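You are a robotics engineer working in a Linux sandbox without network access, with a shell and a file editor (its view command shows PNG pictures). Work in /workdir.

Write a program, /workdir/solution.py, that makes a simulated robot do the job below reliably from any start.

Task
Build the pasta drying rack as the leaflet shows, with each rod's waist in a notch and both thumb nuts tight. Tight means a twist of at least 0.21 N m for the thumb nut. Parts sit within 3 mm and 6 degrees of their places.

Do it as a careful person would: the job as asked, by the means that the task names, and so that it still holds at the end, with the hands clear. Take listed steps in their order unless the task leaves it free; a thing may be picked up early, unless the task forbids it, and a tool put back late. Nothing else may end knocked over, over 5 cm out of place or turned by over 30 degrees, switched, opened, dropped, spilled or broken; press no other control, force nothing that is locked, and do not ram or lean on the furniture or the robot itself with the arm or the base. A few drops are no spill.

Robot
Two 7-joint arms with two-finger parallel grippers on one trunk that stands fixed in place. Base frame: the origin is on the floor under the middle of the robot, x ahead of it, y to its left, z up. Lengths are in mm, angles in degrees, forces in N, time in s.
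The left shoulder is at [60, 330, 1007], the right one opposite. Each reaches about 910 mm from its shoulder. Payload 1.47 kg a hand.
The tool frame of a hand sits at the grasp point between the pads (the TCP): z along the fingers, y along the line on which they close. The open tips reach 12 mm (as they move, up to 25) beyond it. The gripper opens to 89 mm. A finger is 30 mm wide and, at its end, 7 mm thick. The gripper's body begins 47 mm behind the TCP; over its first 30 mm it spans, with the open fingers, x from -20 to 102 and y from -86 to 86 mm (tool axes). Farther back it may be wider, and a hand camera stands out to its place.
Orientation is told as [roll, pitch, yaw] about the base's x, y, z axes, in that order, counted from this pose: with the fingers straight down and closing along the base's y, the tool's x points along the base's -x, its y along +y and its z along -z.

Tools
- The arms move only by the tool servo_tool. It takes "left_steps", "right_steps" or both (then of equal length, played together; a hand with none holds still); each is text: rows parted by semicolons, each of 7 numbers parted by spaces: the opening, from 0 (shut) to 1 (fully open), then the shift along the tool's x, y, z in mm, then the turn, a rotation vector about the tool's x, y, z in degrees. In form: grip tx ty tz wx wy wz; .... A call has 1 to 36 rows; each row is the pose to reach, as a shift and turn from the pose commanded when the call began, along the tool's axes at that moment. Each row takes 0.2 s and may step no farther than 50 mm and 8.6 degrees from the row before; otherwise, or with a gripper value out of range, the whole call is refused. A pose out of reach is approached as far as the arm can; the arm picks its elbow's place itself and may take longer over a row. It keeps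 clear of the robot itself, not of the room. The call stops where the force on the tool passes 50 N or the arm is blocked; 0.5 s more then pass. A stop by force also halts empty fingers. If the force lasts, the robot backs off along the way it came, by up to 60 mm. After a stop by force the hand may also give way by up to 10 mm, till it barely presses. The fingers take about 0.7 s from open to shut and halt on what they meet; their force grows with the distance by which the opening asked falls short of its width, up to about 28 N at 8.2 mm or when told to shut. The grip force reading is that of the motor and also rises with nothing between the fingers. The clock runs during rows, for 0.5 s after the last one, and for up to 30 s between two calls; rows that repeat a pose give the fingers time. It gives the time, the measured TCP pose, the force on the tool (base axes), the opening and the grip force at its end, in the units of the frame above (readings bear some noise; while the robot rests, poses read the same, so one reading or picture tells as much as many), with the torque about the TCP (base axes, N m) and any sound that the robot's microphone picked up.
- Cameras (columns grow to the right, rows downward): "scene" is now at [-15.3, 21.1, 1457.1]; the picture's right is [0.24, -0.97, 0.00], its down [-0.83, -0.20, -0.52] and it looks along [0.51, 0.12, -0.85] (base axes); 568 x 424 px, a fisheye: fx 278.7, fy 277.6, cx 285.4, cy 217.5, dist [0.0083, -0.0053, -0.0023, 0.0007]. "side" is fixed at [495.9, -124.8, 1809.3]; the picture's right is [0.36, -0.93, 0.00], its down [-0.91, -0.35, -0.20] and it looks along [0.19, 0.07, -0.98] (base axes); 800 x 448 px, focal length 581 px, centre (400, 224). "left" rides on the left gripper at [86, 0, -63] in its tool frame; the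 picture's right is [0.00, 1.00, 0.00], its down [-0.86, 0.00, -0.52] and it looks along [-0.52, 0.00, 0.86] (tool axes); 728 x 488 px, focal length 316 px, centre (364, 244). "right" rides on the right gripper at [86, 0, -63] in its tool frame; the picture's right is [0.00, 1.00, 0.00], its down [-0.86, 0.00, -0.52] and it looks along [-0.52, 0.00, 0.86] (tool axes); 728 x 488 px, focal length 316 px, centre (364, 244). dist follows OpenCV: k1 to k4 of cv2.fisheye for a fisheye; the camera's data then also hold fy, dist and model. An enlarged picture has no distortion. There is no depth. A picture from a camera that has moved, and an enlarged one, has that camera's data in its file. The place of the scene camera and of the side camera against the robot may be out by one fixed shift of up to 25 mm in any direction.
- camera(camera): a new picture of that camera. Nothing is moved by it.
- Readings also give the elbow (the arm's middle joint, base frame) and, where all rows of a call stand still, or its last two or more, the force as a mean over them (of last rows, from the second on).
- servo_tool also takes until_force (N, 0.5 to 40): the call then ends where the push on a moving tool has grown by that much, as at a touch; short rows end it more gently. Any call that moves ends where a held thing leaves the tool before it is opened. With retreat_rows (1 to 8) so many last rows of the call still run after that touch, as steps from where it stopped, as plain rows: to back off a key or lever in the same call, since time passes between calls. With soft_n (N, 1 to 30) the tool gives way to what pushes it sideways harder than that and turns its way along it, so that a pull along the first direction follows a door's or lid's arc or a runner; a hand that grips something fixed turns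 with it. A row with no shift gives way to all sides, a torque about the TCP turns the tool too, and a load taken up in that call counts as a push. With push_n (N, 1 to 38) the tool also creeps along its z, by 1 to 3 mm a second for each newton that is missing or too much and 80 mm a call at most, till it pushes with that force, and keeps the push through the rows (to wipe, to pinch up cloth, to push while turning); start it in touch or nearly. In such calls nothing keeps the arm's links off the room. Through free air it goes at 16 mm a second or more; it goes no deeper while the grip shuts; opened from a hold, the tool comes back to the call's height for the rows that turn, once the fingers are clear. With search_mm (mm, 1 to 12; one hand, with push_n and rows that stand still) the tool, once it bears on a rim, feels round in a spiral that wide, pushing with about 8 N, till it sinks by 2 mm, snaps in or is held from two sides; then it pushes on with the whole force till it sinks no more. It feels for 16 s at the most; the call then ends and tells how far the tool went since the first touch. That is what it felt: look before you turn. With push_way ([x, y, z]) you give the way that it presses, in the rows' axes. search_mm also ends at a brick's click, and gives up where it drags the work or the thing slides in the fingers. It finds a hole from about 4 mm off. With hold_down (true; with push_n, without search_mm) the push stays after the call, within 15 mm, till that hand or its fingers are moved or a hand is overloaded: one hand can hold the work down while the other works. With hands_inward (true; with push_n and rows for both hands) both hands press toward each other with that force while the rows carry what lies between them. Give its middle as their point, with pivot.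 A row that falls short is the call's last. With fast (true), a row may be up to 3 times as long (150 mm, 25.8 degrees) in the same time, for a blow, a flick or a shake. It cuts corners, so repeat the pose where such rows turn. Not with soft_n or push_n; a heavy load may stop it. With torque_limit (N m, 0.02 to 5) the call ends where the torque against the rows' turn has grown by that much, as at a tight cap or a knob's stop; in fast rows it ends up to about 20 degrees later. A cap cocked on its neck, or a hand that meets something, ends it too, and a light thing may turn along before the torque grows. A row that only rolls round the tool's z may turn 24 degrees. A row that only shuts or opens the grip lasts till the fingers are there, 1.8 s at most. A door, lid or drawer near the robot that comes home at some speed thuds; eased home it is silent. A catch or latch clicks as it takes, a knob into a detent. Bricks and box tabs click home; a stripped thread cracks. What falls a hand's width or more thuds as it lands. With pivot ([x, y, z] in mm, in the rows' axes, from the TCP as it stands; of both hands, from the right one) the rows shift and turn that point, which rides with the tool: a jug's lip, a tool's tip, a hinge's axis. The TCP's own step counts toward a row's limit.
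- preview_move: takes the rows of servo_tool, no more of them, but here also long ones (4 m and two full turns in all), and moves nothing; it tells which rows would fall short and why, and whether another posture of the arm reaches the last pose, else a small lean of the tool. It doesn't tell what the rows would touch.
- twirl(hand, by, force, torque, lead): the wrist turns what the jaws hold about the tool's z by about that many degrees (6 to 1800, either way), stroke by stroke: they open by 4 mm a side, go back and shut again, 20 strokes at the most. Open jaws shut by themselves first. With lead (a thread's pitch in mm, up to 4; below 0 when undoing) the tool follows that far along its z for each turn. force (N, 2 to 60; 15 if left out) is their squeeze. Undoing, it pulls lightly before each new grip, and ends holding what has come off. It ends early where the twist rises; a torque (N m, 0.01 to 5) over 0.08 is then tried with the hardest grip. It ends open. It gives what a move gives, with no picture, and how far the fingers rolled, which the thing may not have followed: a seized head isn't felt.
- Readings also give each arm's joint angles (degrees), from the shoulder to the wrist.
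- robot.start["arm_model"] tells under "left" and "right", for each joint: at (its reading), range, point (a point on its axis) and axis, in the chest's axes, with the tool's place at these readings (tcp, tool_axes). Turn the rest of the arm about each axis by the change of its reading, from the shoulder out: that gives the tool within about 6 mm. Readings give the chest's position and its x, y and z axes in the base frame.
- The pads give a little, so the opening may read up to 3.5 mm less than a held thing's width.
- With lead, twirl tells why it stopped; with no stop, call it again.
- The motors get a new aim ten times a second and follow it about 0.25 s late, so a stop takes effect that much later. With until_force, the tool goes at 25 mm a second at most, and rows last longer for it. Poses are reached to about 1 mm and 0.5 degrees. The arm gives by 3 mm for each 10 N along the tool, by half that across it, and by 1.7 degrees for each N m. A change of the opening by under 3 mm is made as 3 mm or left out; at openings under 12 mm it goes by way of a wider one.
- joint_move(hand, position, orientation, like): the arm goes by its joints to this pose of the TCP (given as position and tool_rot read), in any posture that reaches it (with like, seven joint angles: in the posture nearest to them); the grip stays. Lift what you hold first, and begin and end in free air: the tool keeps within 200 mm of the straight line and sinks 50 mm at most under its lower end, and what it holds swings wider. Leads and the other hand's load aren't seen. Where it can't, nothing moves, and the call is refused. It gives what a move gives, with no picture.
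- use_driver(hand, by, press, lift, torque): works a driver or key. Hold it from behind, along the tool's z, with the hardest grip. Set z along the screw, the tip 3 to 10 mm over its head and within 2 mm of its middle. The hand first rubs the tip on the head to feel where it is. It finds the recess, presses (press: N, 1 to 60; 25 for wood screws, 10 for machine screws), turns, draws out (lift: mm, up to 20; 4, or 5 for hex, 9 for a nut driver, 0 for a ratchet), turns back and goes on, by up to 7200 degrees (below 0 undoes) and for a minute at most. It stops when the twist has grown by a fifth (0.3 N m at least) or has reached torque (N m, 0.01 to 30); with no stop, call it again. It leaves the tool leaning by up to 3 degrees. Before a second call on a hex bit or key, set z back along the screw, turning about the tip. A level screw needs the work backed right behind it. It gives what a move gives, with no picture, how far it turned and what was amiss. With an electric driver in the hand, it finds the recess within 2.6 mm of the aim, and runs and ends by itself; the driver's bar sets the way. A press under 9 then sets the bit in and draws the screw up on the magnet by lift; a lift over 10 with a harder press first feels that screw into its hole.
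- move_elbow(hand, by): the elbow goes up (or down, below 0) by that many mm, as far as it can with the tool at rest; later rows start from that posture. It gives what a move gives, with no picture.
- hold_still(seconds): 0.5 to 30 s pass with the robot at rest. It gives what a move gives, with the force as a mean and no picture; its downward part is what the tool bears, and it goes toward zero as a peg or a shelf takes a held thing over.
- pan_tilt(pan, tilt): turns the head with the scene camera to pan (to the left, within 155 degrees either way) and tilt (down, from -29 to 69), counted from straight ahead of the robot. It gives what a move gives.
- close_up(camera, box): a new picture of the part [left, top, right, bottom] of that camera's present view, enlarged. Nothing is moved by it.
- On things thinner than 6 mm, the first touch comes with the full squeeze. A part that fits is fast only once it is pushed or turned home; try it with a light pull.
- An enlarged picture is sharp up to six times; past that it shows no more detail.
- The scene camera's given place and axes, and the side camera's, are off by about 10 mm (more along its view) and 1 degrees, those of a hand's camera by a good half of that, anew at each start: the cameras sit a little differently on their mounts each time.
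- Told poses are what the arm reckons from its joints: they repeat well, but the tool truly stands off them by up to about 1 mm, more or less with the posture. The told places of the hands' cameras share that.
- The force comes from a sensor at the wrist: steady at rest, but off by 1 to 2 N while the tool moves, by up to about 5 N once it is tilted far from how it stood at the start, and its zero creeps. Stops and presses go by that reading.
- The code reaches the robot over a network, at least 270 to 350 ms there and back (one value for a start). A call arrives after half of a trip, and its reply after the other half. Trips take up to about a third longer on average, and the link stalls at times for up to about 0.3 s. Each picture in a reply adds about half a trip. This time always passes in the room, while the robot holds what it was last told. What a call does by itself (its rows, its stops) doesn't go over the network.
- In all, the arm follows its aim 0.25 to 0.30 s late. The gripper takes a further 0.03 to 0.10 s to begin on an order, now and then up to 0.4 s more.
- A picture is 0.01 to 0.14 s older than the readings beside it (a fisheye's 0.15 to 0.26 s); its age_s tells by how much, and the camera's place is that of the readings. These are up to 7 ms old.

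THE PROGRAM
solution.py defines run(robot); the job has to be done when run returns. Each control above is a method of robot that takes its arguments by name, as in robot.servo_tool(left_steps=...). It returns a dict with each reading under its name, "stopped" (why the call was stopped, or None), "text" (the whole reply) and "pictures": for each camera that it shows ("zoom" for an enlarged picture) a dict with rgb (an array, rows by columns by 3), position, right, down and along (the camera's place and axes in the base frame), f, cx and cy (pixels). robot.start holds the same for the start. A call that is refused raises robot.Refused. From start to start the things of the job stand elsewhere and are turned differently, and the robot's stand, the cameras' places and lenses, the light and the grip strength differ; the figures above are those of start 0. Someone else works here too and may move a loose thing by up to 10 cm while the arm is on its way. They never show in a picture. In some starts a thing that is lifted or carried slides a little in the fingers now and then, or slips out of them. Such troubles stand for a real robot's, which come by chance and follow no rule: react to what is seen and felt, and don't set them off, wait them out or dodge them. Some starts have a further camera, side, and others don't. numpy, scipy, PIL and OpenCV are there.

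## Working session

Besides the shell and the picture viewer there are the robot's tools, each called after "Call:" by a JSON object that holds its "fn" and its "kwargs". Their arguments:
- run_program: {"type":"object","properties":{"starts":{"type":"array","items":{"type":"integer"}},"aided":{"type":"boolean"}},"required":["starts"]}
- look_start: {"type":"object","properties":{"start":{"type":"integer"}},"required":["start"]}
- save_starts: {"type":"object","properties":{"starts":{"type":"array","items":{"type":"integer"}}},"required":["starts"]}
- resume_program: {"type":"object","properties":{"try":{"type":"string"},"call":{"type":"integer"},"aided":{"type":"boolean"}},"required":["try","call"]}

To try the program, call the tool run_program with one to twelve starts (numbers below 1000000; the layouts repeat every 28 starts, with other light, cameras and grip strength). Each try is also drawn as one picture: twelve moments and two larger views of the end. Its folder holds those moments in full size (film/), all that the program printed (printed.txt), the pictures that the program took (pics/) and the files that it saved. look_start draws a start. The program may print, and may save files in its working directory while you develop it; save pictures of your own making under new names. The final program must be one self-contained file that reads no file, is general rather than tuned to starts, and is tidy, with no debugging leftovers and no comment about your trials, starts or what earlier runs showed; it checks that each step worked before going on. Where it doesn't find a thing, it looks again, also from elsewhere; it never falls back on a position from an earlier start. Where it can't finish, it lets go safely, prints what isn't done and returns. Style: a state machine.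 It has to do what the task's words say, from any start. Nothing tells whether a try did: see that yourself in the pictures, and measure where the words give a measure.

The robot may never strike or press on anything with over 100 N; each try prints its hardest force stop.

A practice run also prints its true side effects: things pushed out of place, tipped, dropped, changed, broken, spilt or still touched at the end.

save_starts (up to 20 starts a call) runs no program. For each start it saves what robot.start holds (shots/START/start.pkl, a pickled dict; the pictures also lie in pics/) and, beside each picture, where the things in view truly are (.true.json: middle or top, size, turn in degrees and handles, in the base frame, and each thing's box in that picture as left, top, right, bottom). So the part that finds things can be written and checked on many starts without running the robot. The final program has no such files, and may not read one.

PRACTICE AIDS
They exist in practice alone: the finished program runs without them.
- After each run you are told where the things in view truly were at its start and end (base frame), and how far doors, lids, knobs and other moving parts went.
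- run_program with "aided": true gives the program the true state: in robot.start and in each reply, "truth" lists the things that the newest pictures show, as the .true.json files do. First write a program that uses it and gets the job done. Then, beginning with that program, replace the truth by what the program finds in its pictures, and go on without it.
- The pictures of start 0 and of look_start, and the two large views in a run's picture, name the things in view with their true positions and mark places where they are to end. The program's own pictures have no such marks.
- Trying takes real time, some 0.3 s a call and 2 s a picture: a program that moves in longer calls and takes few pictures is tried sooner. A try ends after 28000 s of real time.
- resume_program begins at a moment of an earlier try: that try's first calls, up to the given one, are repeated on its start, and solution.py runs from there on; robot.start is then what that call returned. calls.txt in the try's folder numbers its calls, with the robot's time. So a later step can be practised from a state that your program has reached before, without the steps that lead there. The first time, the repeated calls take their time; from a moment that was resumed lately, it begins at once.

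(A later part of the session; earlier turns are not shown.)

```bash
cd /workdir && cat src/c_vision.py
```

```text
# ================================================================ vision

def sample(image, pixels, smooth=cv2.INTER_LINEAR):
    pixels = pixels.astype(np.float32)
    return cv2.remap(image, pixels[..., 0], pixels[..., 1], smooth, borderMode=cv2.BORDER_REPLICATE)


def table_colour(pictures):
    """The colour that a camera gives the grey table top, which serves as its white."""
    pixels = np.vstack([picture["rgb"][:300:4, ::4].reshape(-1, 3) for picture in pictures]).astype(float)
    level = pixels.mean(1)
    return np.median(pixels[(level > np.percentile(level, 55)) & (np.ptp(pixels, axis=1) < 0.3 * level)], 0)


class View:
    """A picture, the pose that it was taken from, and the material that each pixel shows."""

    def __init__(self, picture, pose, white, in_the_way=Boxes()):
        self.pose, self.in_the_way = pose, in_the_way
        self.focal, self.centre = picture["f"], np.array([picture["cx"], picture["cy"]]) - 0.5
        self.image = cv2.GaussianBlur(picture["rgb"].astype(np.float32), (0, 0), 0.7)
        shade = (self.image / white).astype(np.float32)
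        red, green, blue = np.moveaxis(np.log(shade + 0.04), 2, 0)
        level, warmth = shade.mean(2), red - blue
        hue = (green - blue) / np.maximum(warmth, 1e-3)
        grey = ramp(np.abs(warmth), 0.14, 0.07)
        self.materials = {
            "dark": ramp(warmth, 0.1, 0.22) * ramp(hue, 0.47, 0.37),
            "light": ramp(warmth, 0.15, 0.3) * ramp(hue, 0.35, 0.45) * ramp(hue, 0.72, 0.62),
            "brass": ramp(warmth, 0.12, 0.25) * ramp(hue, 0.44, 0.56),
            "glare": ramp(self.image[..., :2].min(2), 236, 248),
            "board": ramp(warmth, -0.06, -0.14) * ramp(warmth, -0.7, -0.5),
            "table": grey * ramp(level, 0.3, 0.45),
            "steel": ramp(np.abs(warmth), 0.3, 0.15) * ramp(level, 0.45, 0.7),
            "black": ramp(level, 0.62, 0.48) * ramp(warmth, 0.45, 0.25),
        }

    def resembles(self, material):
        """How much each pixel may be of a material. Light wood looks dark in the shade, brass mirrors things,
        and glare may be on anything."""
        doubles = {"light": {"dark": 0.5}, "brass": {"dark": 0.5, "black": 0.5}}.get(material, {})
        shares = {"glare": 0.7, **doubles, material: 1.0}
        return np.max([share * self.materials[name] for name, share in shares.items()], 0)

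    def local(self, points):
        return (points - place(self.pose)) @ self.pose[:3, :3]

    def project(self, points):
        local = self.local(points)
        return self.centre + self.focal * local[..., :2] / np.maximum(local[..., 2:], 1.0)

    def within(self, points):
        pixels = self.project(points)
        return (self.local(points)[..., 2] > 10) & np.all((pixels > 3) & (pixels < 2 * self.size() - 3), axis=-1)

    def size(self):
        return np.array(self.image.shape[1::-1]) / 2

    def sees(self, points, others):
        seen = self.within(points)
        seen[seen] = ~(self.in_the_way + others.grown(-0.8)).hide(place(self.pose), points[seen])
        return seen

    def covered(self, boxes):
        """The pixels that some boxes cover."""
        mask = np.zeros(self.image.shape[:2], np.float32)
        for corners in boxes.corners():
            if (self.local(corners)[:, 2] > 5).all():
                cv2.fillConvexPoly(mask, cv2.convexHull(self.project(corners).round().astype(np.int32)), 1.0)
        return mask


class EdgeEvidence:
    """For each sample of a thing's edges that a view can see: the picture's edges near it, and how well they suit."""

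    def __init__(self, view, shape, pose, others, reach):
        points = carry(pose, shape.edges[:, :3])
        tangent, face_a, face_b = (shape.edges[:, i:i + 3] @ pose[:3, :3].T for i in (3, 6, 9))
        eye = place(view.pose) - points
        front_a, front_b = dot(eye, face_a) > 0, dot(eye, face_b) > 0
        outline = front_a != front_b
        shown = outline | (front_a & (shape.edges[:, 12] == 0))
        shown[shown] = view.sees(points[shown], others)
        self.count = int(shown.sum())
        if not self.count:
            return
        self.points, tangent, face_a, face_b, outline, front_a = (
            column[shown] for column in (points, tangent, face_a, face_b, outline, front_a))
        self.crosswise = (np.abs(shape.edges[shown, 3]) < 0.5) & (shape is not NUT)

        # The normal in the picture points off the thing at an outline, and off the upper face at an inner edge.
        a_first = (face_a[:, 2] >= face_b[:, 2])[:, None]
        inner = across(np.where(a_first, face_b, face_a), np.where(a_first, face_a, face_b))
        outward = np.where(outline[:, None], face_a + face_b, inner)
        self.pixels = view.project(self.points)
        normal = unit(view.project(self.points + 0.1 * tangent) - self.pixels) @ ((0, 1), (-1, 0))
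        normal *= np.sign(dot(view.project(self.points + 0.1 * outward) - self.pixels, normal))[:, None]

        # A round surface moves with its axis, so its apparent thickness tells nothing of its distance.
        self.points -= shape.edges[shown, 12:] * unit(face_a + face_b)
        local = view.local(self.points)
        slope = np.c_[normal, -dot(normal, local[:, :2]) / local[:, 2]] * view.focal / local[:, 2:]
        self.slopes = slope @ view.pose[:3, :3].T

        self.reach = float(np.clip(reach * view.focal / np.median(local[:, 2]), 2.5, 40))
        steps = np.arange(-self.reach - 3, self.reach + 3.1, 0.5)
        profile = self.pixels[:, None] + steps[:, None] * normal[:, None]
        colour = sample(view.image, profile, cv2.INTER_CUBIC)
        material = sample(view.resembles(shape.material), profile)
        change = length(colour[:, 2:] - colour[:, :-2])
        before, here, after = change[:, 3:-5], change[:, 4:-4], change[:, 5:-3]
        self.offsets = steps[5:-5] + 0.25 * (after - before) / np.maximum(2 * here - before - after, 1e-3)
        brighter = colour[:, 1:-9].sum(2) > colour[:, 9:-1].sum(2)
        sense = np.where(outline[:, None], 1 - 0.6 * material[:, 9:-1], np.where(brighter, 1.0, 0.4))
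        peak = (here > before) & (here >= after)
        self.strengths = peak * here ** 2 / (here ** 2 + 10.0 ** 2) * (0.05 + 0.95 * material[:, 1:-9]) * sense

    def slopes_in(self, basis):
        """How many pixels each sample moves for each mm and degree along and about the axes of basis."""
        turning = np.radians(np.cross(self.points - place(basis), self.slopes))
        return np.hstack([self.slopes @ basis[:3, :3], turning @ basis[:3, :3]])

    def pull(self, moved, spread):
        """Where the edges near each sample draw it once it has moved so far, and how surely."""
        weights = self.strengths * np.exp(-0.5 * ((self.offsets - moved[:, None]) / spread) ** 2)
        total = weights.sum(1)
        return dot(weights, self.offsets) / (total + 1e-9), total / (total + 0.15)

    def support(self):
        return self.pull(np.zeros(self.count), 0.9)[1]


def settle(evidence, slopes, freedom, so_far):
    """The step of the unknowns that best lays the samples on edges, trusting nearer edges more and more."""
    stiffness = np.diag(1 / np.array(freedom, float) ** 2)
    share = min(1.0, 10 * len(freedom) / max(sum(e.count for e in evidence), 1))
    step = np.zeros(len(freedom))
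    for narrowed in np.linspace(0, 1, 8):
        matrix, vector = stiffness.copy(), -stiffness @ so_far
        for e, slope in zip(evidence, slopes):
            spread = (e.reach / 2) ** (1 - narrowed) * 0.6 ** narrowed
            aim, sureness = e.pull(slope @ step, spread)
            weighted = slope.T * sureness * share / min(spread, 2.0) ** 2
            matrix += weighted @ slope
            vector += weighted @ aim
        step = np.linalg.solve(matrix, vector)
    return step


def nudge(basis, amounts):
    """The move of so much shift and turn along and about the axes of basis."""
    return basis @ shift(amounts[:3]) @ spin(amounts[3:]) @ inverse(basis)


def fit(views, things, freedom, others=Boxes(), reach=8.0, basis=None):
    """The move that lays the things' edges, all together, on those in the views.

    freedom tells how far the move may go along and about the axes of basis, reach how far off an edge may be.
    """
    basis = shift(np.mean([place(thing.pose) for thing in things], 0)) if basis is None else basis
    total = np.zeros(6)
    for radius in (reach, reach / 3, 0, 0):
        move = nudge(basis, total)
        evidence = [EdgeEvidence(view, thing.shape, move @ thing.pose,
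                                 others + boxes_of(t for t in things if t is not thing).at(move), radius)
                    for view in views for thing in things]
        evidence = [e for e in evidence if e.count]
        total += settle(evidence, [e.slopes_in(basis) for e in evidence], freedom, total)
    return nudge(basis, total)


def likeness(views, thing, others=Boxes()):
    """How well the views show the thing at its pose, from 0 to 1, by its edges and its material."""
    support, cover = [], []
    core = carry(thing.pose, thing.shape.core)
    for view in views:
        evidence = EdgeEvidence(view, thing.shape, thing.pose, others, 0)
        if evidence.count:
            support += list(evidence.support())
        seen = core[view.sees(core, others)]
        if len(seen):
            cover += list(sample(view.resembles(thing.shape.material), view.project(seen)[None])[0])
    if len(support) < 12:
        return 0.0
    return float(np.mean(support) / 0.85 * (ramp(np.mean(cover), 0.1, 0.6) if cover else 1))


def agreement(view, thing, others):
    """Ranks poses of one thing. Its cross edges add up, so that a pose gains nothing by hiding them."""
    evidence = EdgeEvidence(view, thing.shape, thing.pose, others, 0)
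    if evidence.count < 12 or evidence.crosswise.all():
        return 0.0
    return evidence.support()[~evidence.crosswise].mean() + evidence.support()[evidence.crosswise].sum() / 80


def camera_mount(pictures, white):
    """Where a camera truly sits on its hand, from the outline of the open fingers: what is dark in every picture."""
    view = View(dict(pictures[0], rgb=np.max([picture["rgb"] for picture in pictures], 0)), CAMERA_MOUNT, white)
    black = cv2.GaussianBlur(view.materials["black"], (0, 0), 3)
    points, out = OPEN_FINGERS.edges[::2, :3], unit(OPEN_FINGERS.edges[::2, 6:9] + OPEN_FINGERS.edges[::2, 9:12])
    offsets = np.array(list(product(np.arange(-18, 18.1, 1.5), repeat=3)))[:, None]
    inside, outside = (sample(black, view.project(points + way * out + offsets)).mean(1) for way in (-1.5, 1.5))
    fingers = Thing(OPEN_FINGERS, shift(offsets[np.argmax(inside - outside), 0]))
    for reach in (3.0, 1.0):
        fingers.pose = fit([view], [fingers], (10, 10, 10, 1, 1, 1), reach=reach, basis=CAMERA_MOUNT) @ fingers.pose
    evidence = EdgeEvidence(view, OPEN_FINGERS, fingers.pose, Boxes(), 0)
    if evidence.support().mean() < 0.5:
        raise Setback("a camera does not show its fingers clearly")
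    return inverse(fingers.pose) @ CAMERA_MOUNT


class Chart:
    """The table as seen from straight above, put together from several views."""

    CELL = 2.0
    POINTS = np.stack(np.meshgrid(np.arange(420, 1000, CELL), np.arange(-1000, 650, CELL), [0.0], indexing="ij"),
                      -1)[:, :, 0]

    def __init__(self, views):
        self.views = views

    def layer(self, materials, height, known=Boxes()):
        """How much each cell at that height looks like one of the materials, and whether any view shows the cell."""
        points = self.POINTS + height * Z
        total, weight = np.zeros(points.shape[:2], np.float32), np.zeros(points.shape[:2], np.float32)
        for view in self.views:
            pixels = view.project(points)
            hidden = view.covered(view.in_the_way + known)
            hidden[-60:] = 1
            shown = view.within(points) * (1 - sample(hidden, pixels)) * unit(place(view.pose) - points)[..., 2] ** 4
            total += shown * sample(np.max([view.materials[name] for name in materials], 0), pixels)
            weight += shown
        return total / np.maximum(weight, 1e-6), weight > 1e-3

    def candidates(self, shape, height, known, region, count):
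        """The level poses, best first, at which the shape's material fills its outline and ends there."""
        value, shown = self.layer([shape.material, "glare"], height, known)
        if shape is NUT:    # the table's wooden edge has the same colour, but runs on
            value -= np.maximum(*(cv2.morphologyEx(value, cv2.MORPH_OPEN, np.ones(line)) for line in ((1, 35), (35, 1))))
        value = np.where(shown, value, 0.3).astype(np.float32)
        span = int((np.hypot(*shape.half[:2]) + 12) / self.CELL)
        grid = np.stack(np.meshgrid(*[np.arange(-span, span + 1) * self.CELL] * 2, indexing="ij"), -1)
        best, best_yaw = np.full(value.shape, -1, np.float32), np.zeros(value.shape)
        for yaw in [0] if shape is NUT else np.arange(-90, 90, 3.0 if shape.half[1] < 50 else 5.0):
            along, aside = np.moveaxis(np.abs(grid @ turn(Z, yaw)[:2, :2]) - shape.half[:2], 2, 0)
            beyond = length(grid) - 13 if shape is NUT else np.maximum(along, aside)
            inside, around = ramp(beyond, 1, -1), ramp(beyond, 2, 4) * ramp(beyond, 11, 9)
            score = cv2.filter2D(value, -1, (inside / inside.sum() - 0.8 * around / around.sum()).astype(np.float32))
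            best_yaw[score > best] = yaw
            best = np.maximum(best, score)
        peaks = np.argwhere((best == cv2.dilate(best, np.ones((9, 9)))) & (best > 0.3) & region)
        poses = []
        for i, j in sorted(peaks, key=lambda cell: -best[tuple(cell)]):
            pose = shift(self.POINTS[i, j] + height * Z) @ turn(Z, best_yaw[i, j])
            if not any((np.abs(place(inverse(other) @ pose)[:2]) < shape.half[:2] + 2).all() for other in poses):
                poses.append(pose)
        return poses[:count]


def levelled(pose, limit):
    """The pose with its axes set truly level and upright, if they are that near to it; else None."""
    nearest = np.argmax(np.abs(pose[2, :3]))
    up = axis(pose, nearest) * np.sign(pose[2, nearest])
    tilt = angle_between(up, Z)
    if tilt > limit:
        return None
    return nudge(shift(place(pose)), np.r_[0, 0, 0, unit(np.cross(up, Z)) * tilt]) @ pose


def tidied(shape, pose):
    """The same pose of a round thing, turned about its own axis so that its y axis is level."""
    if shape is ROD:
        return frame(axis(pose, 0), Z if abs(pose[2, 0]) < 0.99 else X, place(pose))
    if shape is NUT:
        up = axis(pose, 2)
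        return frame(across(Z if abs(up[2]) < 0.999 else X, up), up, place(pose))
    return pose


def locate(views, thing, others, reach=10.0):
    """Fits a thing at rest to the views, level if it nearly is, and tells how well it shows."""
    tilt = 15 if thing.shape is NUT else 4
    pose = fit(views, [thing], (reach, reach, reach, tilt, tilt, tilt), others, reach) @ thing.pose
    thing.pose = tidied(thing.shape, pose)
    level = levelled(thing.pose, 8.0 if thing.shape is NUT else 1.5)
    if level is not None:
        thing.pose = level
        thing.pose = tidied(thing.shape, fit(views, [thing], (2, 2, 2, .001, .001, 2), others, 1.5) @ level)
    return likeness(views, thing, others)


def relocate(views, thing, others):
    """Fits a thing whose height and slant are known, and tells how well it shows near where it was."""
    move = fit(views, [thing], (6, 6, .5, .2, .2, 3), others, 6)
    before, thing.pose = thing.pose, tidied(thing.shape, move @ thing.pose)
    return likeness(views, thing, others) * (length(place(thing.pose) - place(before)) < 12)


def stud_contrast(views, pose):
    """How much the line on which a post at this pose has its stud stands out from both its sides."""
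    points = carry(pose, np.array([[(x, y, 0) for y in (-6, -1.5, 0, 1.5, 6)] for x in range(110, 140, 3)]))
    contrasts = [0.0]
    for view in views:
        if view.sees(points.reshape(-1, 3), Boxes()).all():
            colours = sample(view.image, view.project(points))
            from_sides = np.minimum(length(colours - colours[:, :1]), length(colours - colours[:, -1:]))
            contrasts.append(np.median(from_sides.max(1)))
    return sum(contrasts) / len(contrasts)


def brass_cover(view, spots, turns):
    """How well a nut's silhouette would be filled with brass and end there, for each turn and each spot."""
    middle, circle = spots.mean(0), spokes(Z, 16)
    pieces = [np.vstack([radius * circle + z * Z for z in ends]) for radius, ends in ((14, (-5, 5)), (8, (-10, 0)))]
    centre, scale = view.project(middle), 1.5 * view.local(middle)[2] / view.focal      # in cells of 2/3 mm
    brass = cv2.morphologyEx(np.maximum(view.materials["brass"], view.materials["glare"]), cv2.MORPH_CLOSE, None)
    brass = sample(brass, centre + np.stack(np.meshgrid(*[np.arange(-70, 71)] * 2), -1) / scale) - 0.5
    covers = []
    for turned in turns:
        mask = np.zeros((71, 71), np.float32)
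        for piece in pieces:
            outline = (view.project(middle + piece @ turned[:3, :3].T) - centre) * scale + 35
            cv2.fillConvexPoly(mask, cv2.convexHull((16 * outline).astype(np.int32)), 1.0, shift=4)
        around = cv2.dilate(mask, None, iterations=4) - mask
        cover = cv2.filter2D(brass, -1, mask / mask.sum() - around / around.sum())
        covers.append(sample(cover, (view.project(spots) - centre)[None] * scale + 70)[0])
    return np.array(covers)


def locate_nut(views, nut, others):
    """Fits a nut in the ways of lying that best suit its silhouette, keeps the best and tells how well that shows."""
    views = [view for view in views if view.within(place(nut.pose))] or views
    spots = place(nut.pose) + np.array(list(product(np.arange(-15, 15.1, 1.2), repeat=3)))
    turns = np.concatenate([turn(Y, [0, 180])] + [turn(Z, np.arange(0, 360, 20)) @ turn(Y, tilt)
                                                  for tilt in np.arange(1, 8) * 22.5])
    cover = sum(brass_cover(view, spots, turns) for view in views)
    trials = [Thing(NUT, shift(spots[np.argmax(cover[way])]) @ turns[way])
              for way in {0, 1, *np.argsort(-cover.max(1))[:10]}]
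    scores = [locate(views, trial, others, 3.0) for trial in trials]
    covers = [np.mean([brass_cover(view, place(t.pose)[None], [t.pose]) for view in views]) for t in trials]
    best = np.argmax(np.add(scores, covers))
    nut.pose = trials[best].pose
    return scores[best]
```

```bash
cd /workdir && cat src/d_world.py
```

```text
# ================================================================ what is known of the table and the rack

SURE = 0.5      # the likeness from which a thing counts as seen
BERTH, BERTH_SLACK = 602.0, 10.0    # how far ahead the base may stand for an upright hand to reach the studs
ORDER = (POST, BEAM, ROD, RAIL, NUT)
FURNITURE = Boxes.spanning(((470, 1300), (-1100, 800), (0, TABLE_TOP)),        # the table
                           ((935, 1300), (-1100, 800), (TABLE_TOP, 1000)),     # the leaflet at its back
                           ((-200, 150), (-450, 450), (0, 950)),               # the robot's trunk
                           ((-120, 80), (-110, 110), (950, 1560)))             # its head


class Slot:
    """A place in the rack. Its side, or notch, counts along the base toward the robot's left."""

    def __init__(self, shape, offset=0.0):
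        self.shape, self.offset, self.thing = shape, offset, None
        self.turned, self.tight = 0.0, False    # how far a nut has been turned on its stud, and whether it is home

    def __str__(self):
        if self.shape is ROD:
            return f"rod {int(np.argmin(np.abs(NOTCHES - self.offset))) + 1}"
        return {-1: "right ", 0: "", 1: "left "}[np.sign(self.offset)] + self.shape.name

    def done(self):
        return self.thing is not None and (self.tight or self.shape is not NUT)


class World:
    def __init__(self):
        self.base, self.boards, self.loose = None, [], []
        self.slots = ([Slot(POST, STUD_OFFSET), Slot(POST, -STUD_OFFSET), Slot(BEAM)]
                      + [Slot(ROD, offset) for offset in NOTCHES]
                      + [Slot(RAIL), Slot(NUT, -STUD_OFFSET), Slot(NUT, STUD_OFFSET)])
        self.outline = self.room = None

    def built(self, *shapes):
        return [slot.thing for slot in self.slots if slot.thing and (not shapes or slot.shape in shapes)]

    def rack(self):
        return [self.base] + self.built() if self.base else []

    def things(self):
        return self.rack() + self.boards + self.loose

    def others(self, *but):
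        return boxes_of(thing for thing in self.things() if thing not in but)

    def obstacles(self, *but):
        return FURNITURE + self.others(*but)

    def open_slots(self):
        """The slots of the leaflet's step that is due."""
        left = [slot for slot in self.slots if not slot.done()]
        return [slot for slot in left if slot.shape is left[0].shape]

    def missing(self, shape):
        """How many parts of a shape are neither in the rack nor known to lie somewhere."""
        wanted = sum(slot.shape is shape for slot in self.slots)
        return wanted - sum(thing.shape is shape for thing in self.things())

    def stud_tip(self, offset):
        post = next(slot.thing for slot in self.slots if slot.shape is POST and slot.offset == offset)
        return carry(post.pose, STUD_TIP * X)

    def seat(self, slot):
        """Where a slot's part belongs, going by the parts that bear it."""
        if slot.shape is POST:
            return self.base.pose @ frame(Z, X, (slot.offset, 0, BASE.half[2] - MORTISE_DEPTH + POST.half[0]))
        if slot.shape is ROD:
            return self.built(BEAM)[0].pose @ frame(Y, Z, (slot.offset, 0, 5))
        left, right = self.stud_tip(STUD_OFFSET), self.stud_tip(-STUD_OFFSET)
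        middle = (left + right) / 2 if slot.shape is not NUT else self.stud_tip(slot.offset)
        below_tips = {BEAM: 30.0, RAIL: 14.0, NUT: -2.0}[slot.shape]
        return frame((left - right) * (1, 1, 0), Z, middle - below_tips * Z)

    def sits(self, slot, pose):
        """Whether a part at this pose is in its seat, or a nut anywhere on its stud."""
        seat = self.seat(slot)
        off = place(pose) - place(seat)
        if slot.shape is NUT:
            return length(off[:2]) < 2.8 and -4.5 < off[2] < 3 + NUT_RUN
        slant = abs(wrap(angle_between(axis(pose, 0), axis(seat, 0)), 180))
        return length(off[:2]) < 2.8 and -4.5 < off[2] < 3 and slant < 4

    def put_in(self, slot, thing):
        self.loose.remove(thing)
        slot.thing, slot.turned = thing, 0.0

    def bearers(self, slot):
        """The parts that show where a slot is."""
        return {POST: [self.base], BEAM: self.built(POST), NUT: self.built(RAIL)}.get(slot.shape, self.built(BEAM))

    def marks(self, slot):
        """The spots to look at for a slot: its mortise, its notch or its studs, each as a few points round it."""
        if slot.shape is POST:
            middles = [carry(self.base.pose, np.array([slot.offset, 0, BASE.half[2]]))]
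        elif slot.shape is ROD:
            middles = [place(self.seat(slot)) + 5 * Z]
        else:
            offsets = [slot.offset] if slot.shape is NUT else [-STUD_OFFSET, STUD_OFFSET]
            middles = [self.stud_tip(offset) - (40 if slot.shape is BEAM else 8) * Z for offset in offsets]
        square = np.array(list(product((-12, 0, 12), (-12, 0, 12), [1])))
        return [middle + square @ self.base.pose[:3, :3].T for middle in middles]

    def is_berthed(self):
        return self.base.pose[0, 3] < BERTH + BERTH_SLACK

    def ground(self, points):
        """The height of the table or the board under each point."""
        boxes = boxes_of(self.boards)
        local = np.einsum("nji,nmj->nmi", boxes.poses[:, :3, :3], points - place(boxes.poses)[:, None])
        under = (np.abs(local[..., :2]) < boxes.halves[:, None, :2]).all(2)
        return np.max(under * (place(boxes.poses) + boxes.halves)[:, 2:], 0, initial=TABLE_TOP)

    def rack_zone(self):
        """The room that the base needs to come to its berth, and the hands need round it."""
        x, y, _ = place(self.base.pose)
        zone = Boxes.spanning(((-145, 145), (-80, 80), (-14, 200))).at(self.base.pose)
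        if not self.is_berthed():
            zone += Boxes.spanning(((BERTH - 90, x + 90), (y - 160, y + 160), (TABLE_TOP, TABLE_TOP + 60)))
        return zone

    def move_rack(self, move):
        for thing in self.rack():
            thing.pose = move @ thing.pose

    def place_rack(self, views, bearers, reach):
        """Takes the rack's pose from views of some of its parts. What stands on the base may also sway a little."""
        height = 1.5 if len(views) > 1 else 0.1
        frame_parts, top = [self.base] + self.built(POST, BEAM, RAIL), self.built(BEAM, RAIL)
        freedom = (reach, reach, height, .01, .01, reach / (12 if top else 4))
        self.move_rack(fit(views, frame_parts, freedom, self.others(*frame_parts), reach))
        if top:
            sway = fit(views, top, (2, 2, 1, .1, .1, .5), self.others(*top), 3)
            for thing in self.built():
                thing.pose = sway @ thing.pose
        for post in self.built(POST):
            if not top:
                foot = shift(carry(post.pose, -POST.half[0] * X))
                post.pose = fit(views, [post], (.4, .4, 1, .7, .7, 2), self.others(post), 3, foot) @ post.pose
            end = Thing(STUD_END, post.pose @ shift(STUD_TIP * X))
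            post.pose = fit(views, [end], (.6, .6, .2, .001, .001, .001), self.others(post), 1.5) @ post.pose
        if min(likeness(views, thing, self.others(thing)) for thing in bearers) < SURE * 0.8:
            raise Setback(f"the {bearers[0].shape.name} is not where it was seen")

    # ---- reading a survey

    def read_table(self, chart):
        """The outline of the table top."""
        grey, _ = chart.layer(["table"], TABLE_TOP)
        grey = cv2.morphologyEx((grey > 0.6).astype(np.uint8), cv2.MORPH_OPEN, np.ones((5, 5)))
        count, labels, stats, _ = cv2.connectedComponentsWithStats(grey)
        patches = [label for label in range(1, count) if stats[label, cv2.CC_STAT_AREA] > 4000]
        if not patches:
            raise Setback("the table is not in view")
        self.outline = np.zeros_like(grey)
        cv2.fillConvexPoly(self.outline, cv2.convexHull(cv2.findNonZero(np.isin(labels, patches).astype(np.uint8))), 1)

    def read_room(self, chart):
        """How far each spot of the table is from its edge and from things that are no part of the job."""
        grey, shown = chart.layer(["table"], TABLE_TOP, self.others().grown(8))
        foreign = cv2.morphologyEx(((grey < 0.3) & shown).astype(np.uint8), cv2.MORPH_OPEN, np.ones((11, 11)))
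        free = np.pad((self.outline > foreign).astype(np.uint8), 1)
        self.room = cv2.distanceTransform(free, cv2.DIST_L2, 5)[1:-1, 1:-1] * Chart.CELL

    def room_at(self, points):
        cells = (points[..., :2] - Chart.POINTS[0, 0, :2]) / Chart.CELL
        return sample(self.room, cells.reshape(1, -1, 2)[..., ::-1]).reshape(points.shape[:-1])

    def find(self, chart, shape, count, heights):
        """Up to so many things of a shape that the chart shows and that are not yet known."""
        region = (cv2.dilate(self.outline, np.ones((15, 15))) if shape is NUT else self.outline) > 0
        found = []
        for height in heights:
            if len(found) == count:
                break
            known, trials = self.others() + boxes_of(found), []
            in_the_way = self.others(self.base, *self.boards) + boxes_of(found)
            for pose in chart.candidates(shape, height, in_the_way, region, count + 3):
                if shape is POST:
                    pose = max((pose, pose @ turn(Z, 180)), key=lambda p: stud_contrast(chart.views, p))
                ways = turn(X, [0, 90, 180, 270]) if shape is BEAM else [SAME]
                for way in ways:
                    thing = Thing(shape, pose @ way)
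                    trials.append(((locate_nut if shape is NUT else locate)(chart.views, thing, known), thing))
            for score, thing in sorted(trials, key=lambda trial: -trial[0]):
                apart = thing.boxes().gap(FURNITURE + self.others(*self.boards) + boxes_of(found)) > -5
                if score > SURE and apart and len(found) < count:
                    found.append(thing)
        return found

    def read_rack(self, chart):
        """Finds the base, and keeps of the rack what is still in its place on it."""
        views, before = chart.views, self.base
        if before:
            self.move_rack(fit(views, self.rack(), (10, 10, .5, .01, .01, 3), reach=10))
        if not before or likeness(views, before, self.others(before)) < SURE:
            self.base = None
            found = self.find(chart, BASE, 1, [TABLE_TOP + 2 * BASE.half[2] - 4])
            self.base = before
            if not found:
                return False
            pose = found[0].pose @ turn(Z, 0 if found[0].pose[1, 0] > 0 else 180)
            self.base = before or Thing(BASE, pose)
            self.move_rack(pose @ inverse(self.base.pose))
        for slot in reversed(self.slots):
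            pinned = slot.tight or any(ORDER.index(thing.shape) > ORDER.index(slot.shape) for thing in self.built())
            if slot.thing and not pinned and not self.holds(slot, views):
                slot.thing = None
        return True

    def read_seats(self, views):
        """A part that is due and lies nowhere else may have dropped into its seat."""
        for slot in self.open_slots():
            if not slot.thing and self.missing(slot.shape):
                slot.thing = Thing(slot.shape, self.seat(slot))
                if not self.holds(slot, views, SURE * 1.3):
                    slot.thing = None

    def holds(self, slot, views, sure=SURE * 0.7):
        """Whether the views show a slot's part in its seat. Its pose is taken from them if so."""
        trial = Thing(slot.shape, slot.thing.pose)
        others = self.others(slot.thing)
        trial.pose = tidied(trial.shape, fit(views, [trial], (3, 3, 3, 2, 2, 2), others, 4) @ trial.pose)
        if likeness(views, trial, others) < sure or not self.sits(slot, trial.pose):
            return False
        slot.thing.pose = trial.pose
        return True

    def read(self, views):
        """Takes stock of the rack, the boards and all loose parts. Tells whether it has found them all."""
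        chart, former = Chart(views), self.boards
        if self.outline is None:
            self.read_table(chart)
        self.boards, self.loose = [], []
        if not self.read_rack(chart):
            self.boards = former
            return False
        heights = [TABLE_TOP + above for above in (32, 12)] + [place(t.pose)[2] + 18 for t in self.built(BEAM)]
        for shape in (BEAM, RAIL, POST, ROD):
            self.loose += self.find(chart, shape, self.missing(shape), heights)
        self.read_boards(chart, former)
        self.loose += self.find(chart, NUT, self.missing(NUT), [TABLE_TOP + 18] + heights)
        self.read_seats(views)
        self.read_room(chart)
        return not any(map(self.missing, ORDER))

    def read_boards(self, chart, former):
        boards = self.find(chart, FRAME_BOARD, 2, [TABLE_TOP + 8])
        marks = [t for t in former if t.shape is ROD_BOARD] or [t for t in self.loose if t.shape is ROD]
        for board in boards:
            board.pose = frame(axis(board.pose, 0) * (1, 1, 0), Z, place(board.pose) * (1, 1, 0) + (TABLE_TOP + 6) * Z)
            if marks and np.median([length(place(mark.pose) - place(board.pose)) for mark in marks]) < 200:
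                board.shape = ROD_BOARD
        self.boards = boards + [old for old in former if all(old.shape is not new.shape for new in boards)]
```

```bash
cd /workdir && cat src/e_arm.py
```

```text
# ================================================================ the arms

UPPER_ARM, FOREARM, FOREARM_KINK, WRIST_LENGTH, WRIST_OFFSET = 297.7, 351.1, 12.7, 246.8, 76.0
POINTING_DOWN = np.diag([1.0, -1.0, -1.0, 1.0])     # with the camera toward +x
TOLD_ZERO = np.diag([-1.0, 1.0, -1.0, 1.0])         # the pose from which the robot counts roll, pitch and yaw
SAFE_FROM = 570.0              # how far ahead a load is well over the table
TRAVEL_GAPS = (32.0, 14.0)     # the room that a path leaves: the first if it can


def aimed(position, heading=0.0, lean=0.0, toward=None):
    """A tool pose with the camera on the side of a heading, leaning out of the vertical toward a bearing."""
    toward = heading if toward is None else toward
    return shift(position) @ turn(axis(turn(Z, toward), 1), -lean) @ turn(Z, heading) @ POINTING_DOWN


def backed(pose, distance):
    return pose @ shift(np.multiply.outer(distance, -Z))


def raised(pose, height):
    return shift(np.multiply.outer(height, Z)) @ pose


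def links(starts, ends, half):
    along = unit(ends - starts)
    side = unit(np.cross(along, Z + 0.01 * X))
    poses = shift((starts + ends) / 2)
    poses[:, :3, :3] = np.stack([along, side, np.cross(along, side)], 2)
    return Boxes(poses, np.outer(length(ends - starts) / 2, X) + half)


class Posture:
    """How an arm with its elbow up stands for each of some tool poses."""

    def __init__(self, shoulder, poses):
        tool = axis(poses, 2)
        self.wrist = self.flange = place(poses) - WRIST_LENGTH * tool
        for _ in range(4):
            self.stretch = length(self.wrist - shoulder)
            out = unit(self.wrist - shoulder)
            ahead = np.minimum((UPPER_ARM ** 2 - FOREARM ** 2 + self.stretch ** 2) / (2 * self.stretch), UPPER_ARM)
            rise = np.sqrt(np.maximum(UPPER_ARM ** 2 - ahead ** 2, 0))
            self.elbow = shoulder + ahead[:, None] * out + rise[:, None] * across(Z, out)
            line = unit(self.wrist - self.elbow)
            back = np.cross(line, unit(np.cross(Z, out)))
            self.forearm = unit(line - np.tan(np.radians(FOREARM_KINK)) * back)
            side = across(self.forearm, tool)
            self.wrist = self.flange - WRIST_OFFSET * side
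        self.twist = angle_between(across(tool, self.forearm), -back)
        self.bend = angle_between(tool, self.forearm)
        self.roll = -np.degrees(np.arctan2(dot(side, axis(poses, 1)), dot(side, axis(poses, 0))))

    def strain(self, limit):
        """How near each pose is to what the arm cannot do: nothing for an easy one, infinite beyond it."""
        shares = np.array([(self.stretch - 590) / 52, (400 - self.stretch) / 130, (30 - self.bend) / 22,
                           (self.twist - 70) / 55, (np.abs(self.roll) - 90) / 65])
        return np.where(shares.max(0) > limit, np.inf, np.sum(np.maximum(shares, 0) ** 2, 0))

    def boxes(self):
        return [links(self.wrist, self.flange, 50), links(self.wrist - 340 * self.forearm, self.wrist, (0, 45, 45))]


class Link:
    """The robot, and its latest readings."""

    def __init__(self, robot):
        self.robot, self.readings = robot, robot.start

    def call(self, control, **arguments):
        try:
            reply = getattr(self.robot, control)(**arguments)
        except self.robot.Refused as refusal:
            raise Setback(f"the robot refused {control}: {refusal}") from refusal
        if "left_position" in reply:
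            self.readings = reply
        return reply


class Arm:
    def __init__(self, link, world, side):
        self.link, self.world, self.side = link, world, side
        self.sign = 1 if side == "left" else -1
        self.shoulder = np.array(link.readings["chest position"]) + (60, 330 * self.sign, 0)
        self.mirror = np.resize((-self.sign, 1), 7)     # makes both arms count their joints alike
        self.other = None
        self.mount, self.white = CAMERA_MOUNT, None
        self.opening = FULL_OPENING     # as asked of the gripper
        self.held = self.hold = None    # the thing in the fingers, and its pose in the tool frame
        self.held_width = 0.0
        self.aim = self.taken_at = self.pose()      # the pose last commanded, and the one of the last grip

    def reading(self, name):
        return self.link.readings[f"{self.side}_{name}"]

    def pose(self):
        pose = shift(self.reading("position"))
        pose[:3, :3] = Rotation.from_euler("xyz", self.reading("tool_rot"), degrees=True).as_matrix()
        return pose @ TOLD_ZERO

    def joints(self):
        return self.mirror * self.reading("joint angles")

    # ---- reach and room

    def strain(self, poses, limit=1.0):
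        return Posture(self.shoulder, np.reshape(poses, (-1, 4, 4))).strain(limit).reshape(np.shape(poses)[:-2])

    def pieces(self, poses, opening):
        """The boxes of the arm at these poses, each with a margin for how roughly it is known."""
        hand = finger_boxes(opening) + (body_boxes(opening) + CAMERA_BOX).grown(3)
        return [hand.at(poses)] + [boxes.grown(8) for boxes in Posture(self.shoulder, poses).boxes()]

    def clearance(self, poses, obstacles, opening=None, load=None):
        """The gap that the arm, with a load given as boxes in the tool frame, leaves at each pose."""
        poses = np.reshape(poses, (-1, 4, 4))
        pieces = self.pieces(poses, self.reading("gripper_width") if opening is None else opening)
        pieces += [load.at(poses)] if load else []
        return np.min([piece.gaps(obstacles).reshape(len(poses), -1).min(1) for piece in pieces], 0)

    def load(self):
        return self.held.shape.boxes.at(self.hold) if self.held else None

    def overhang(self, poses):
        """How far the load is, at each pose, from being safely over the table."""
        return np.maximum(SAFE_FROM - place(poses @ self.hold)[:, 0], 0) if self.held else np.zeros(len(poses))

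    def surroundings(self):
        other = self.other.pieces(self.other.pose()[None], FULL_OPENING)
        return sum(other, self.world.obstacles(self.held))

    # ---- paths

    def key(self, pose, roll=None):
        """A pose as position, tilt and heading, such that a straight line between two keys never overwinds
        the wrist."""
        tool = axis(pose, 2)
        tilt = unit(np.cross(-Z, tool)) * angle_between(-Z, tool)
        heading = bearing(axis(spin(-tilt) @ pose, 0))
        roll = Posture(self.shoulder, pose[None]).roll[0] if roll is None else roll
        return np.r_[place(pose), tilt[:2], wrap(heading + roll) - roll]

    @staticmethod
    def sweep(keys, step, angle):
        """The poses along straight lines between keys."""
        line = [keys[:1]]
        for start, end in zip(keys[:-1], keys[1:]):
            change = end - start
            count = max(length(change[:3]) / step, (length(change[3:5]) + abs(change[5])) / angle, 1e-9)
            line.append(np.linspace(start, end, int(np.ceil(count)) + 1)[1:])
        line = np.vstack(line)
        return shift(line[:, :3]) @ spin(line[:, 3:] * (1, 1, 0)) @ turn(Z, line[:, 5]) @ POINTING_DOWN

    def detours(self, start, goal):
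        """Ways from one key to another, the shortest first: straight, over things, and round their near side."""
        ways = [[start, goal]]
        for height, nearest, drawn_in in product((0, 860, 930, 1000, 1060, 1120), (2000, 520, 400, 330), (0, 1)):
            first, second = start.copy(), goal.copy()
            for via in (first, second):
                via[0], via[2] = min(via[0], nearest), max(via[2], height)
            ways += [[start, first, second, goal], [start, first, goal], [start, second, goal]] * (1 - drawn_in)
            if drawn_in and nearest < 2000:
                above = [np.r_[end[:2], via[2], end[3:]] for end, via in ((start, first), (goal, second))]
                ways += [[start, above[0], first, second, goal], [start, first, second, above[1], goal]]
        dice = np.random.default_rng(0)
        for _ in range(150):
            vias = np.linspace(start, goal, 4)[1:3] + dice.normal(size=(2, 6)) * (110, 110, 110, 20, 20, 20)
            ways.append([start, *(vias + (-60, 0, 70, 0, 0, 0)), goal])
        return sorted(map(np.array, ways), key=self.toil)

    def toil(self, keys):
        overhang = np.maximum(SAFE_FROM - keys[:, 0], 0).sum() if self.held else 0
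        return length(np.diff(keys, axis=0)).sum() + 30 * len(keys) + 2 * overhang

    def routes(self, goal):
        """Paths from here to a pose on which the arm and its load keep clear of everything known."""
        here, obstacles = self.pose(), self.surroundings()
        ends = self.clearance([here, goal], obstacles, load=self.load())
        for gap, keys in product(TRAVEL_GAPS, self.detours(self.key(here, self.joints()[6]), self.key(goal))):
            poses = self.sweep(keys, 20, 4)
            posture = Posture(self.shoulder, poses)
            gone = np.arange(len(poses))
            awkward = (posture.stretch > 644) | (posture.stretch < 260) | (posture.bend < 6) | (posture.twist > 135)
            needed = np.minimum(gap, np.minimum(ends[0] - 1 + gap / 8 * gone, ends[1] - 1 + gap / 8 * gone[::-1]))
            if not awkward[3:].any() and (self.clearance(poses, obstacles, load=self.load()) >= needed).all():
                yield self.sweep(keys, 40, 7)[1:]

    # ---- moving

    def move(self, control, **arguments):
        """Calls a control after which the arm aims at where it is."""
        reply = self.link.call(control, hand=self.side, **arguments)
        self.aim = self.pose()
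        return reply

    def rows(self, poses):
        steps = inverse(self.aim) @ poses
        return "; ".join(" ".join(f"{value:.3f}" for value in (self.opening / FULL_OPENING, *move, *turning))
                         for move, turning in zip(place(steps), rotation_vector(steps)))

    def play(self, poses, **options):
        """Plays poses as rows in one call. Raises a setback if the load is lost or the arm runs into something."""
        reply = self.link.call("servo_tool", **{f"{self.side}_steps": self.rows(np.array(poses))}, **options)
        # The arm comes to rest within a millimetre of its aim, or else gives way to a load, or else has a new aim.
        if self.is_at(poses[-1], 2.0, 1.2) and not reply["stopped"]:
            self.aim = between(poses[-1], self.pose(), 0.3)
        else:
            loaded = length(np.array(self.reading("force"))) > 3
            self.aim = poses[-1] if loaded and not reply["stopped"] and not options else self.pose()
        if self.held:
            self.held.pose = self.pose() @ self.hold
            if self.reading("gripper_width") < self.held_width - 4 or "held thing" in (reply["stopped"] or ""):
                lost, self.held = self.held, None
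                raise Setback(f"the {lost.shape.name} slipped out of the fingers")
        if reply["stopped"] and not options:
            raise Setback(f"the {self.side} arm was stopped: {reply['stopped']}")
        return reply

    def follow(self, poses):
        """Plays a path of any length, and lets the arm come to rest at its end."""
        poses = np.concatenate([poses, poses[-1:]])
        while len(poses):
            turned = length(rotation_vector(inverse(self.aim) @ poses[:36]))
            count = max(1, int(np.sum(np.maximum.accumulate(turned) < 100)))
            self.play(poses[:count])
            poses = poses[count:]
            if len(poses) and not self.is_at(poses[0], 48, 8.4):
                raise Setback(f"the {self.side} arm fell short of its path")

    def is_at(self, pose, distance, angle):
        return is_near(self.pose(), pose, distance, angle)

    def line(self, goal, step):
        """The poses on the straight way from here to a pose nearby."""
        change = inverse(self.aim) @ goal
        count = int(np.ceil(max(length(place(change)) / step, length(rotation_vector(change)) / 6, 1)))
        return between(self.aim, goal, np.arange(1, count + 1)[:, None] / count)

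    def go(self, goal, step=25):
        self.follow(self.line(goal, step))

    def line_up(self, goal, points, way):
        """Goes to a pose, and tries again till some points of the tool are well in line for a move along a way."""
        for slack in (0.4, 0.5, 0.6, 0.7, 0.8, 1.0, 2.0):
            self.go(goal)
            misses = carry(self.pose(), points) - carry(goal, points)
            if length(np.cross(misses, way)).max() < slack:
                return
        raise Setback(f"the {self.side} arm does not reach its aim")

    def feel(self, goal, way, force):
        """Goes along a way as far as a pose, unless the tool touches something first. Tells how far short it ended."""
        distance = dot(place(goal) - place(self.aim), way)
        self.play(self.line(shift(distance * way) @ self.aim, max(4, distance / 35)), until_force=force)
        return float(dot(place(goal) - place(self.pose()), way))

    def height_over(self, pose):
        return float(self.pose()[2, 3] - pose[2, 3])

    def search(self, force):
        """Bears down, and feels round for the hole that the load has missed."""
        self.play([self.aim] * 5, push_n=force, push_way=(-Z @ self.aim[:3, :3]).tolist(), search_mm=4)

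    def withdraw(self):
        """Backs away along the fingers, as far as is easy."""
        poses = backed(self.aim, np.array([70.0, 50.0, 38.0]))
        easy = np.isfinite(self.strain(poses)) & (self.clearance(poses, self.surroundings()) > 4)
        self.go(poses[easy][0] if easy.any() else backed(self.aim, 28), 12)

    def back_off(self):
        """Gets clear of whatever the hand or its load is near."""
        if self.clearance(self.pose(), self.surroundings(), load=self.load())[0] > 25:
            return
        if self.held:
            self.go(raised(self.aim, 45), 8)
        else:
            self.set_opening(max(self.opening, self.reading("gripper_width") + 6))
            self.withdraw()

    def let_go(self):
        """Lowers what the hand holds onto the roomiest spot, as it lay before, and opens the fingers there."""
        if not self.held:
            return
        spots = np.array(list(product((600, 660), self.sign * np.arange(100, 650, 50), [0])))
        poses = shift(spots + (TABLE_TOP + 160) * Z - place(self.taken_at)) @ self.taken_at
        room = np.minimum(self.clearance(raised(poses, -90), self.surroundings(), load=self.load()), 30)
        with suppress(Setback):
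            self.travel(poses[np.argmax(room + self.world.room_at(spots) / 4 - self.strain(poses))])
        self.feel(shift(TABLE_TOP * Z), -Z, 4)
        self.set_opening(self.held_width + 20)
        self.withdraw()

    def reaches(self, poses):
        sparse = np.concatenate([poses[:-1:len(poses) // 34 + 1], poses[-1:]])
        reply = self.link.call("preview_move", **{f"{self.side}_steps": self.rows(sparse)})
        return "every row is in reach" in reply["text"]

    def travel(self, goal):
        self.other.park()
        if not self.is_at(goal, 1.2, 0.7):
            self.raise_elbow()
            self.go_round(goal)

    def raise_elbow(self):
        """Over many moves the elbow drifts aside, while paths are planned for an elbow that is up."""
        drift = Posture(self.shoulder, self.pose()[None]).elbow[0] - self.reading("elbow")
        if length(drift) > 60:
            with suppress(Setback):
                self.move("move_elbow", by=float(abs(drift[2]) + 20))

    def go_round(self, goal, may_unwind=True):
        """Goes to a pose by a free path, by way of a fresh posture if the present one does not lead there."""
        for poses in islice(self.routes(goal), 3):
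            if self.reaches(poses):
                self.follow(poses)
                if not self.is_at(goal, 8, 3):
                    raise Setback(f"the {self.side} arm fell short of its aim")
                return
        if not may_unwind:
            raise Setback(f"the {self.side} arm finds no way")
        self.unwind()
        self.go_round(goal, False)

    def homes(self):
        """Poses to wait in, in front of the table and well to the arm's own side."""
        return [aimed((x, self.sign * y, z), self.sign * 20, 15) for x, y, z in
                ((420, 540, 1060), (400, 460, 1100), (450, 600, 1100))]

    def is_parked(self):
        return any(self.is_at(home, 30, 15) for home in self.homes())

    def is_natural(self):
        joints = self.joints()
        return abs(joints[4]) < 75 and joints[5] > 0 and abs(joints[2]) < 45

    def park(self):
        if not self.is_parked():
            self.go_round(self.homes()[0])
        if not self.is_natural():
            self.unwind()

    def unwind(self):
        """Takes the natural posture, by the joints. They swing wide, so first the arm leaves the table."""
        if place(self.pose())[0] > 480 and self.world.base:
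            aside = self.pose()
            aside[:3, 3] = place(self.homes()[0])
            for goal in (self.homes()[0], aside):
                poses = next(self.routes(goal), None)
                if poses is not None and self.reaches(poses):
                    self.follow(poses)
                    break
        for home in self.homes():
            angles = Rotation.from_matrix((home @ TOLD_ZERO)[:3, :3]).as_euler("xyz", degrees=True)
            like = self.mirror * (bearing(place(home) - self.shoulder), -10, 0, 135, 0, 25, 0)
            try:
                self.move("joint_move", position=place(home).tolist(), orientation=angles.tolist(), like=like.tolist())
            except Setback:
                continue
            if self.is_parked():
                return
        raise Setback(f"the {self.side} arm cannot take its natural posture")

    # ---- the fingers

    def set_opening(self, opening):
        self.held, self.opening = None, min(opening, FULL_OPENING)
        if abs(self.reading("gripper_width") - self.opening) > 1.5:
            self.play([self.aim] * 2)

    def close_on(self, thing, width, grasp):
        """Shuts the fingers, and checks by their opening that they hold the thing."""
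        self.set_opening(0.0)
        self.held_width = self.reading("gripper_width")
        if abs(self.held_width - width) > 3.5:
            raise Setback(f"the fingers did not close on the {thing.shape.name} as they should")
        # The pads centre and square the thing between them, and leave the rest of its pose as it was.
        off = inverse(self.pose()) @ thing.pose @ grasp
        self.hold = shift(place(off) * (1, 0, 1)) @ spin(rotation_vector(off) * Y) @ inverse(grasp)
        self.held, self.taken_at = thing, self.pose()

    def twirl(self, degrees, torque, lead):
        """Turns what is between the fingers, and ends with them open. Tells how far, and if the torque was reached."""
        reply = self.move("twirl", by=degrees, force=15, torque=torque, lead=lead)
        self.held, self.opening = None, self.reading("gripper_width")
        return abs(reply["fingers rolled"]), "rose to the torque" in (reply["stopped"] or "")

    def check_hold(self, view):
        """Takes from a view how the load sits in the fingers, in which it may have slid or swung."""
        shape, tool, others = self.held.shape, self.pose(), self.world.others(self.held)
        pose, pads = tool @ self.hold, tool @ shift((fingertip(self.held_width) - 6) * Z)
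        if shape is NUT:
            pads = frame(np.cross(axis(tool, 1), axis(pose, 2)), axis(pose, 2), place(pose))
        # The swing of a round part hardly shows, and so counts only where it is plain.
        freedom, doubt, swings = {NUT: ((2, .3, .5, .1, .3, .1), 0.1, (0, -12, 12, -25, 25)),
                                  ROD: ((5, .4, .5, .3, .2, .3), 0.15, (0, -8, 8))}.get(
                                      shape, ((5, .4, 1, .3, 3, .3), 0.05, (0, -8, 8)))
        trials = []
        for slide, swing in product((0, -5, 5, -10, 10), swings):
            trial = Thing(shape, nudge(pads, (slide, 0, 0, 0, swing, 0)) @ pose)
            trial.pose = fit([view], [trial], freedom, others, 4, pads) @ trial.pose
            trials.append((agreement(view, trial, others) - 0.05 * bool(slide) - doubt * bool(swing), trial))
        best = max(trials, key=lambda trial: trial[0])[1]
        if likeness([view], best, others) < SURE * 0.7:
            raise Setback(f"the {shape.name} does not show in the fingers as it should")
        # A nut is better known from where it lay than from such a view, unless it has plainly moved.
        if not (shape is NUT and is_near(best.pose, pose, 1.5, 3)):
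            self.held.pose, self.hold = best.pose, inverse(tool) @ best.pose

    # ---- the camera

    def picture(self):
        self.link.call("hold_still", seconds=0.5)
        return self.link.call("camera", camera=self.side)["pictures"][self.side]

    def view(self, picture, pose, opening):
        return View(picture, pose @ self.mount, self.white, (finger_boxes(opening) + body_boxes(opening)).at(pose))

    def look(self):
        return self.view(self.picture(), self.pose(), self.reading("gripper_width"))

    def scan(self, spots):
        """Views straight down from some spots. The first scan also tells the camera's white and its true mount."""
        shots = []
        for x, y, heading in spots:
            turned = aimed((0, 0, 0), heading, 31)
            poses = shift(np.array([(x, y, z) for z in (1100, 1160, 1220)]) - place(turned @ self.mount)) @ turned
            free = np.isfinite(self.strain(poses)) & (self.clearance(poses, self.surroundings(), FULL_OPENING) > 25)
            if free.any():
                self.travel(poses[free][0])
                self.set_opening(FULL_OPENING)
                shots.append((self.picture(), self.pose()))
        if self.white is None and shots:
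            pictures = [picture for picture, _ in shots]
            self.mount, self.white = camera_mount(pictures, table_colour(pictures)), table_colour(pictures)
        return [self.view(picture, pose, FULL_OPENING) for picture, pose in shots]

    def viewpoints(self, points, distance, count, like=None, ignoring=()):
        """Tool poses from which the camera sees some points, from above and from different sides."""
        like = self.pose() if like is None else like
        middle = points.mean(0)
        outward = bearing(middle - self.shoulder)
        turns = np.array([like] + [aimed((0, 0, 0), outward + heading, lean, outward)
                                   for heading, lean in product((0, -45, 45, -90, 90), (15, 31, 45))])
        turns[:, :3, 3] = 0
        rays = unit(np.array(list(product((0, -0.25, 0.25, -0.5, 0.5), (-0.5, -0.25, 0, 0.15), [1]))))
        ranges = distance * np.array([1, 1.3, 1.7, 2.2])
        turned, ray, far = np.array(list(product(*map(range, (len(turns), len(rays), len(ranges)))))).T
        cameras = turns[turned] @ self.mount
        sights = np.einsum("nij,nj->ni", cameras[:, :3, :3], rays[ray])
        poses = shift(middle - ranges[far, None] * sights - place(cameras)) @ turns[turned]
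        costs = (0.5 * self.strain(poses) + 0.5 * far + (turned > 0) * 0.5 + angle_between(sights, -Z) / 40
                 + length(rotation_vector(inverse(like) @ turns))[turned] / 150 + self.overhang(poses) / 25)
        obstacles, hiding, chosen = self.surroundings(), self.world.others(self.held, *ignoring).grown(-1), []
        own = finger_boxes(self.reading("gripper_width")) + body_boxes(FULL_OPENING) + (self.load() or Boxes())
        for _ in range(400):
            i = int(np.argmin(costs))
            if len(chosen) == count or not np.isfinite(costs[i]):
                break
            costs[i], camera = np.inf, poses[i] @ self.mount
            local = carry(inverse(camera), points)
            seen = (np.abs(local[:, :2]) < local[:, 2:] * (1.05, 0.68)).all(1)
            seen &= ~(own.at(poses[i]) + hiding).hide(place(camera), points)
            if seen.mean() > 0.7 and self.clearance(poses[i], obstacles, load=self.load())[0] > 20:
                chosen.append(poses[i])
                costs[angle_between(sights, sights[i]) < 24] = np.inf
        return chosen

    def look_at(self, points, distance, count, like=None, ignoring=()):
        """Views of some points. In each, what the hand holds counts as being in the way."""
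        views = []
        for pose in self.viewpoints(points, distance, count, like, ignoring):
            self.travel(pose)
            views.append(self.look())
            if self.held:
                views[-1].in_the_way += self.held.boxes().grown(2)
        if not views:
            raise Setback(f"the {self.side} arm finds no place to look from")
        return views
```

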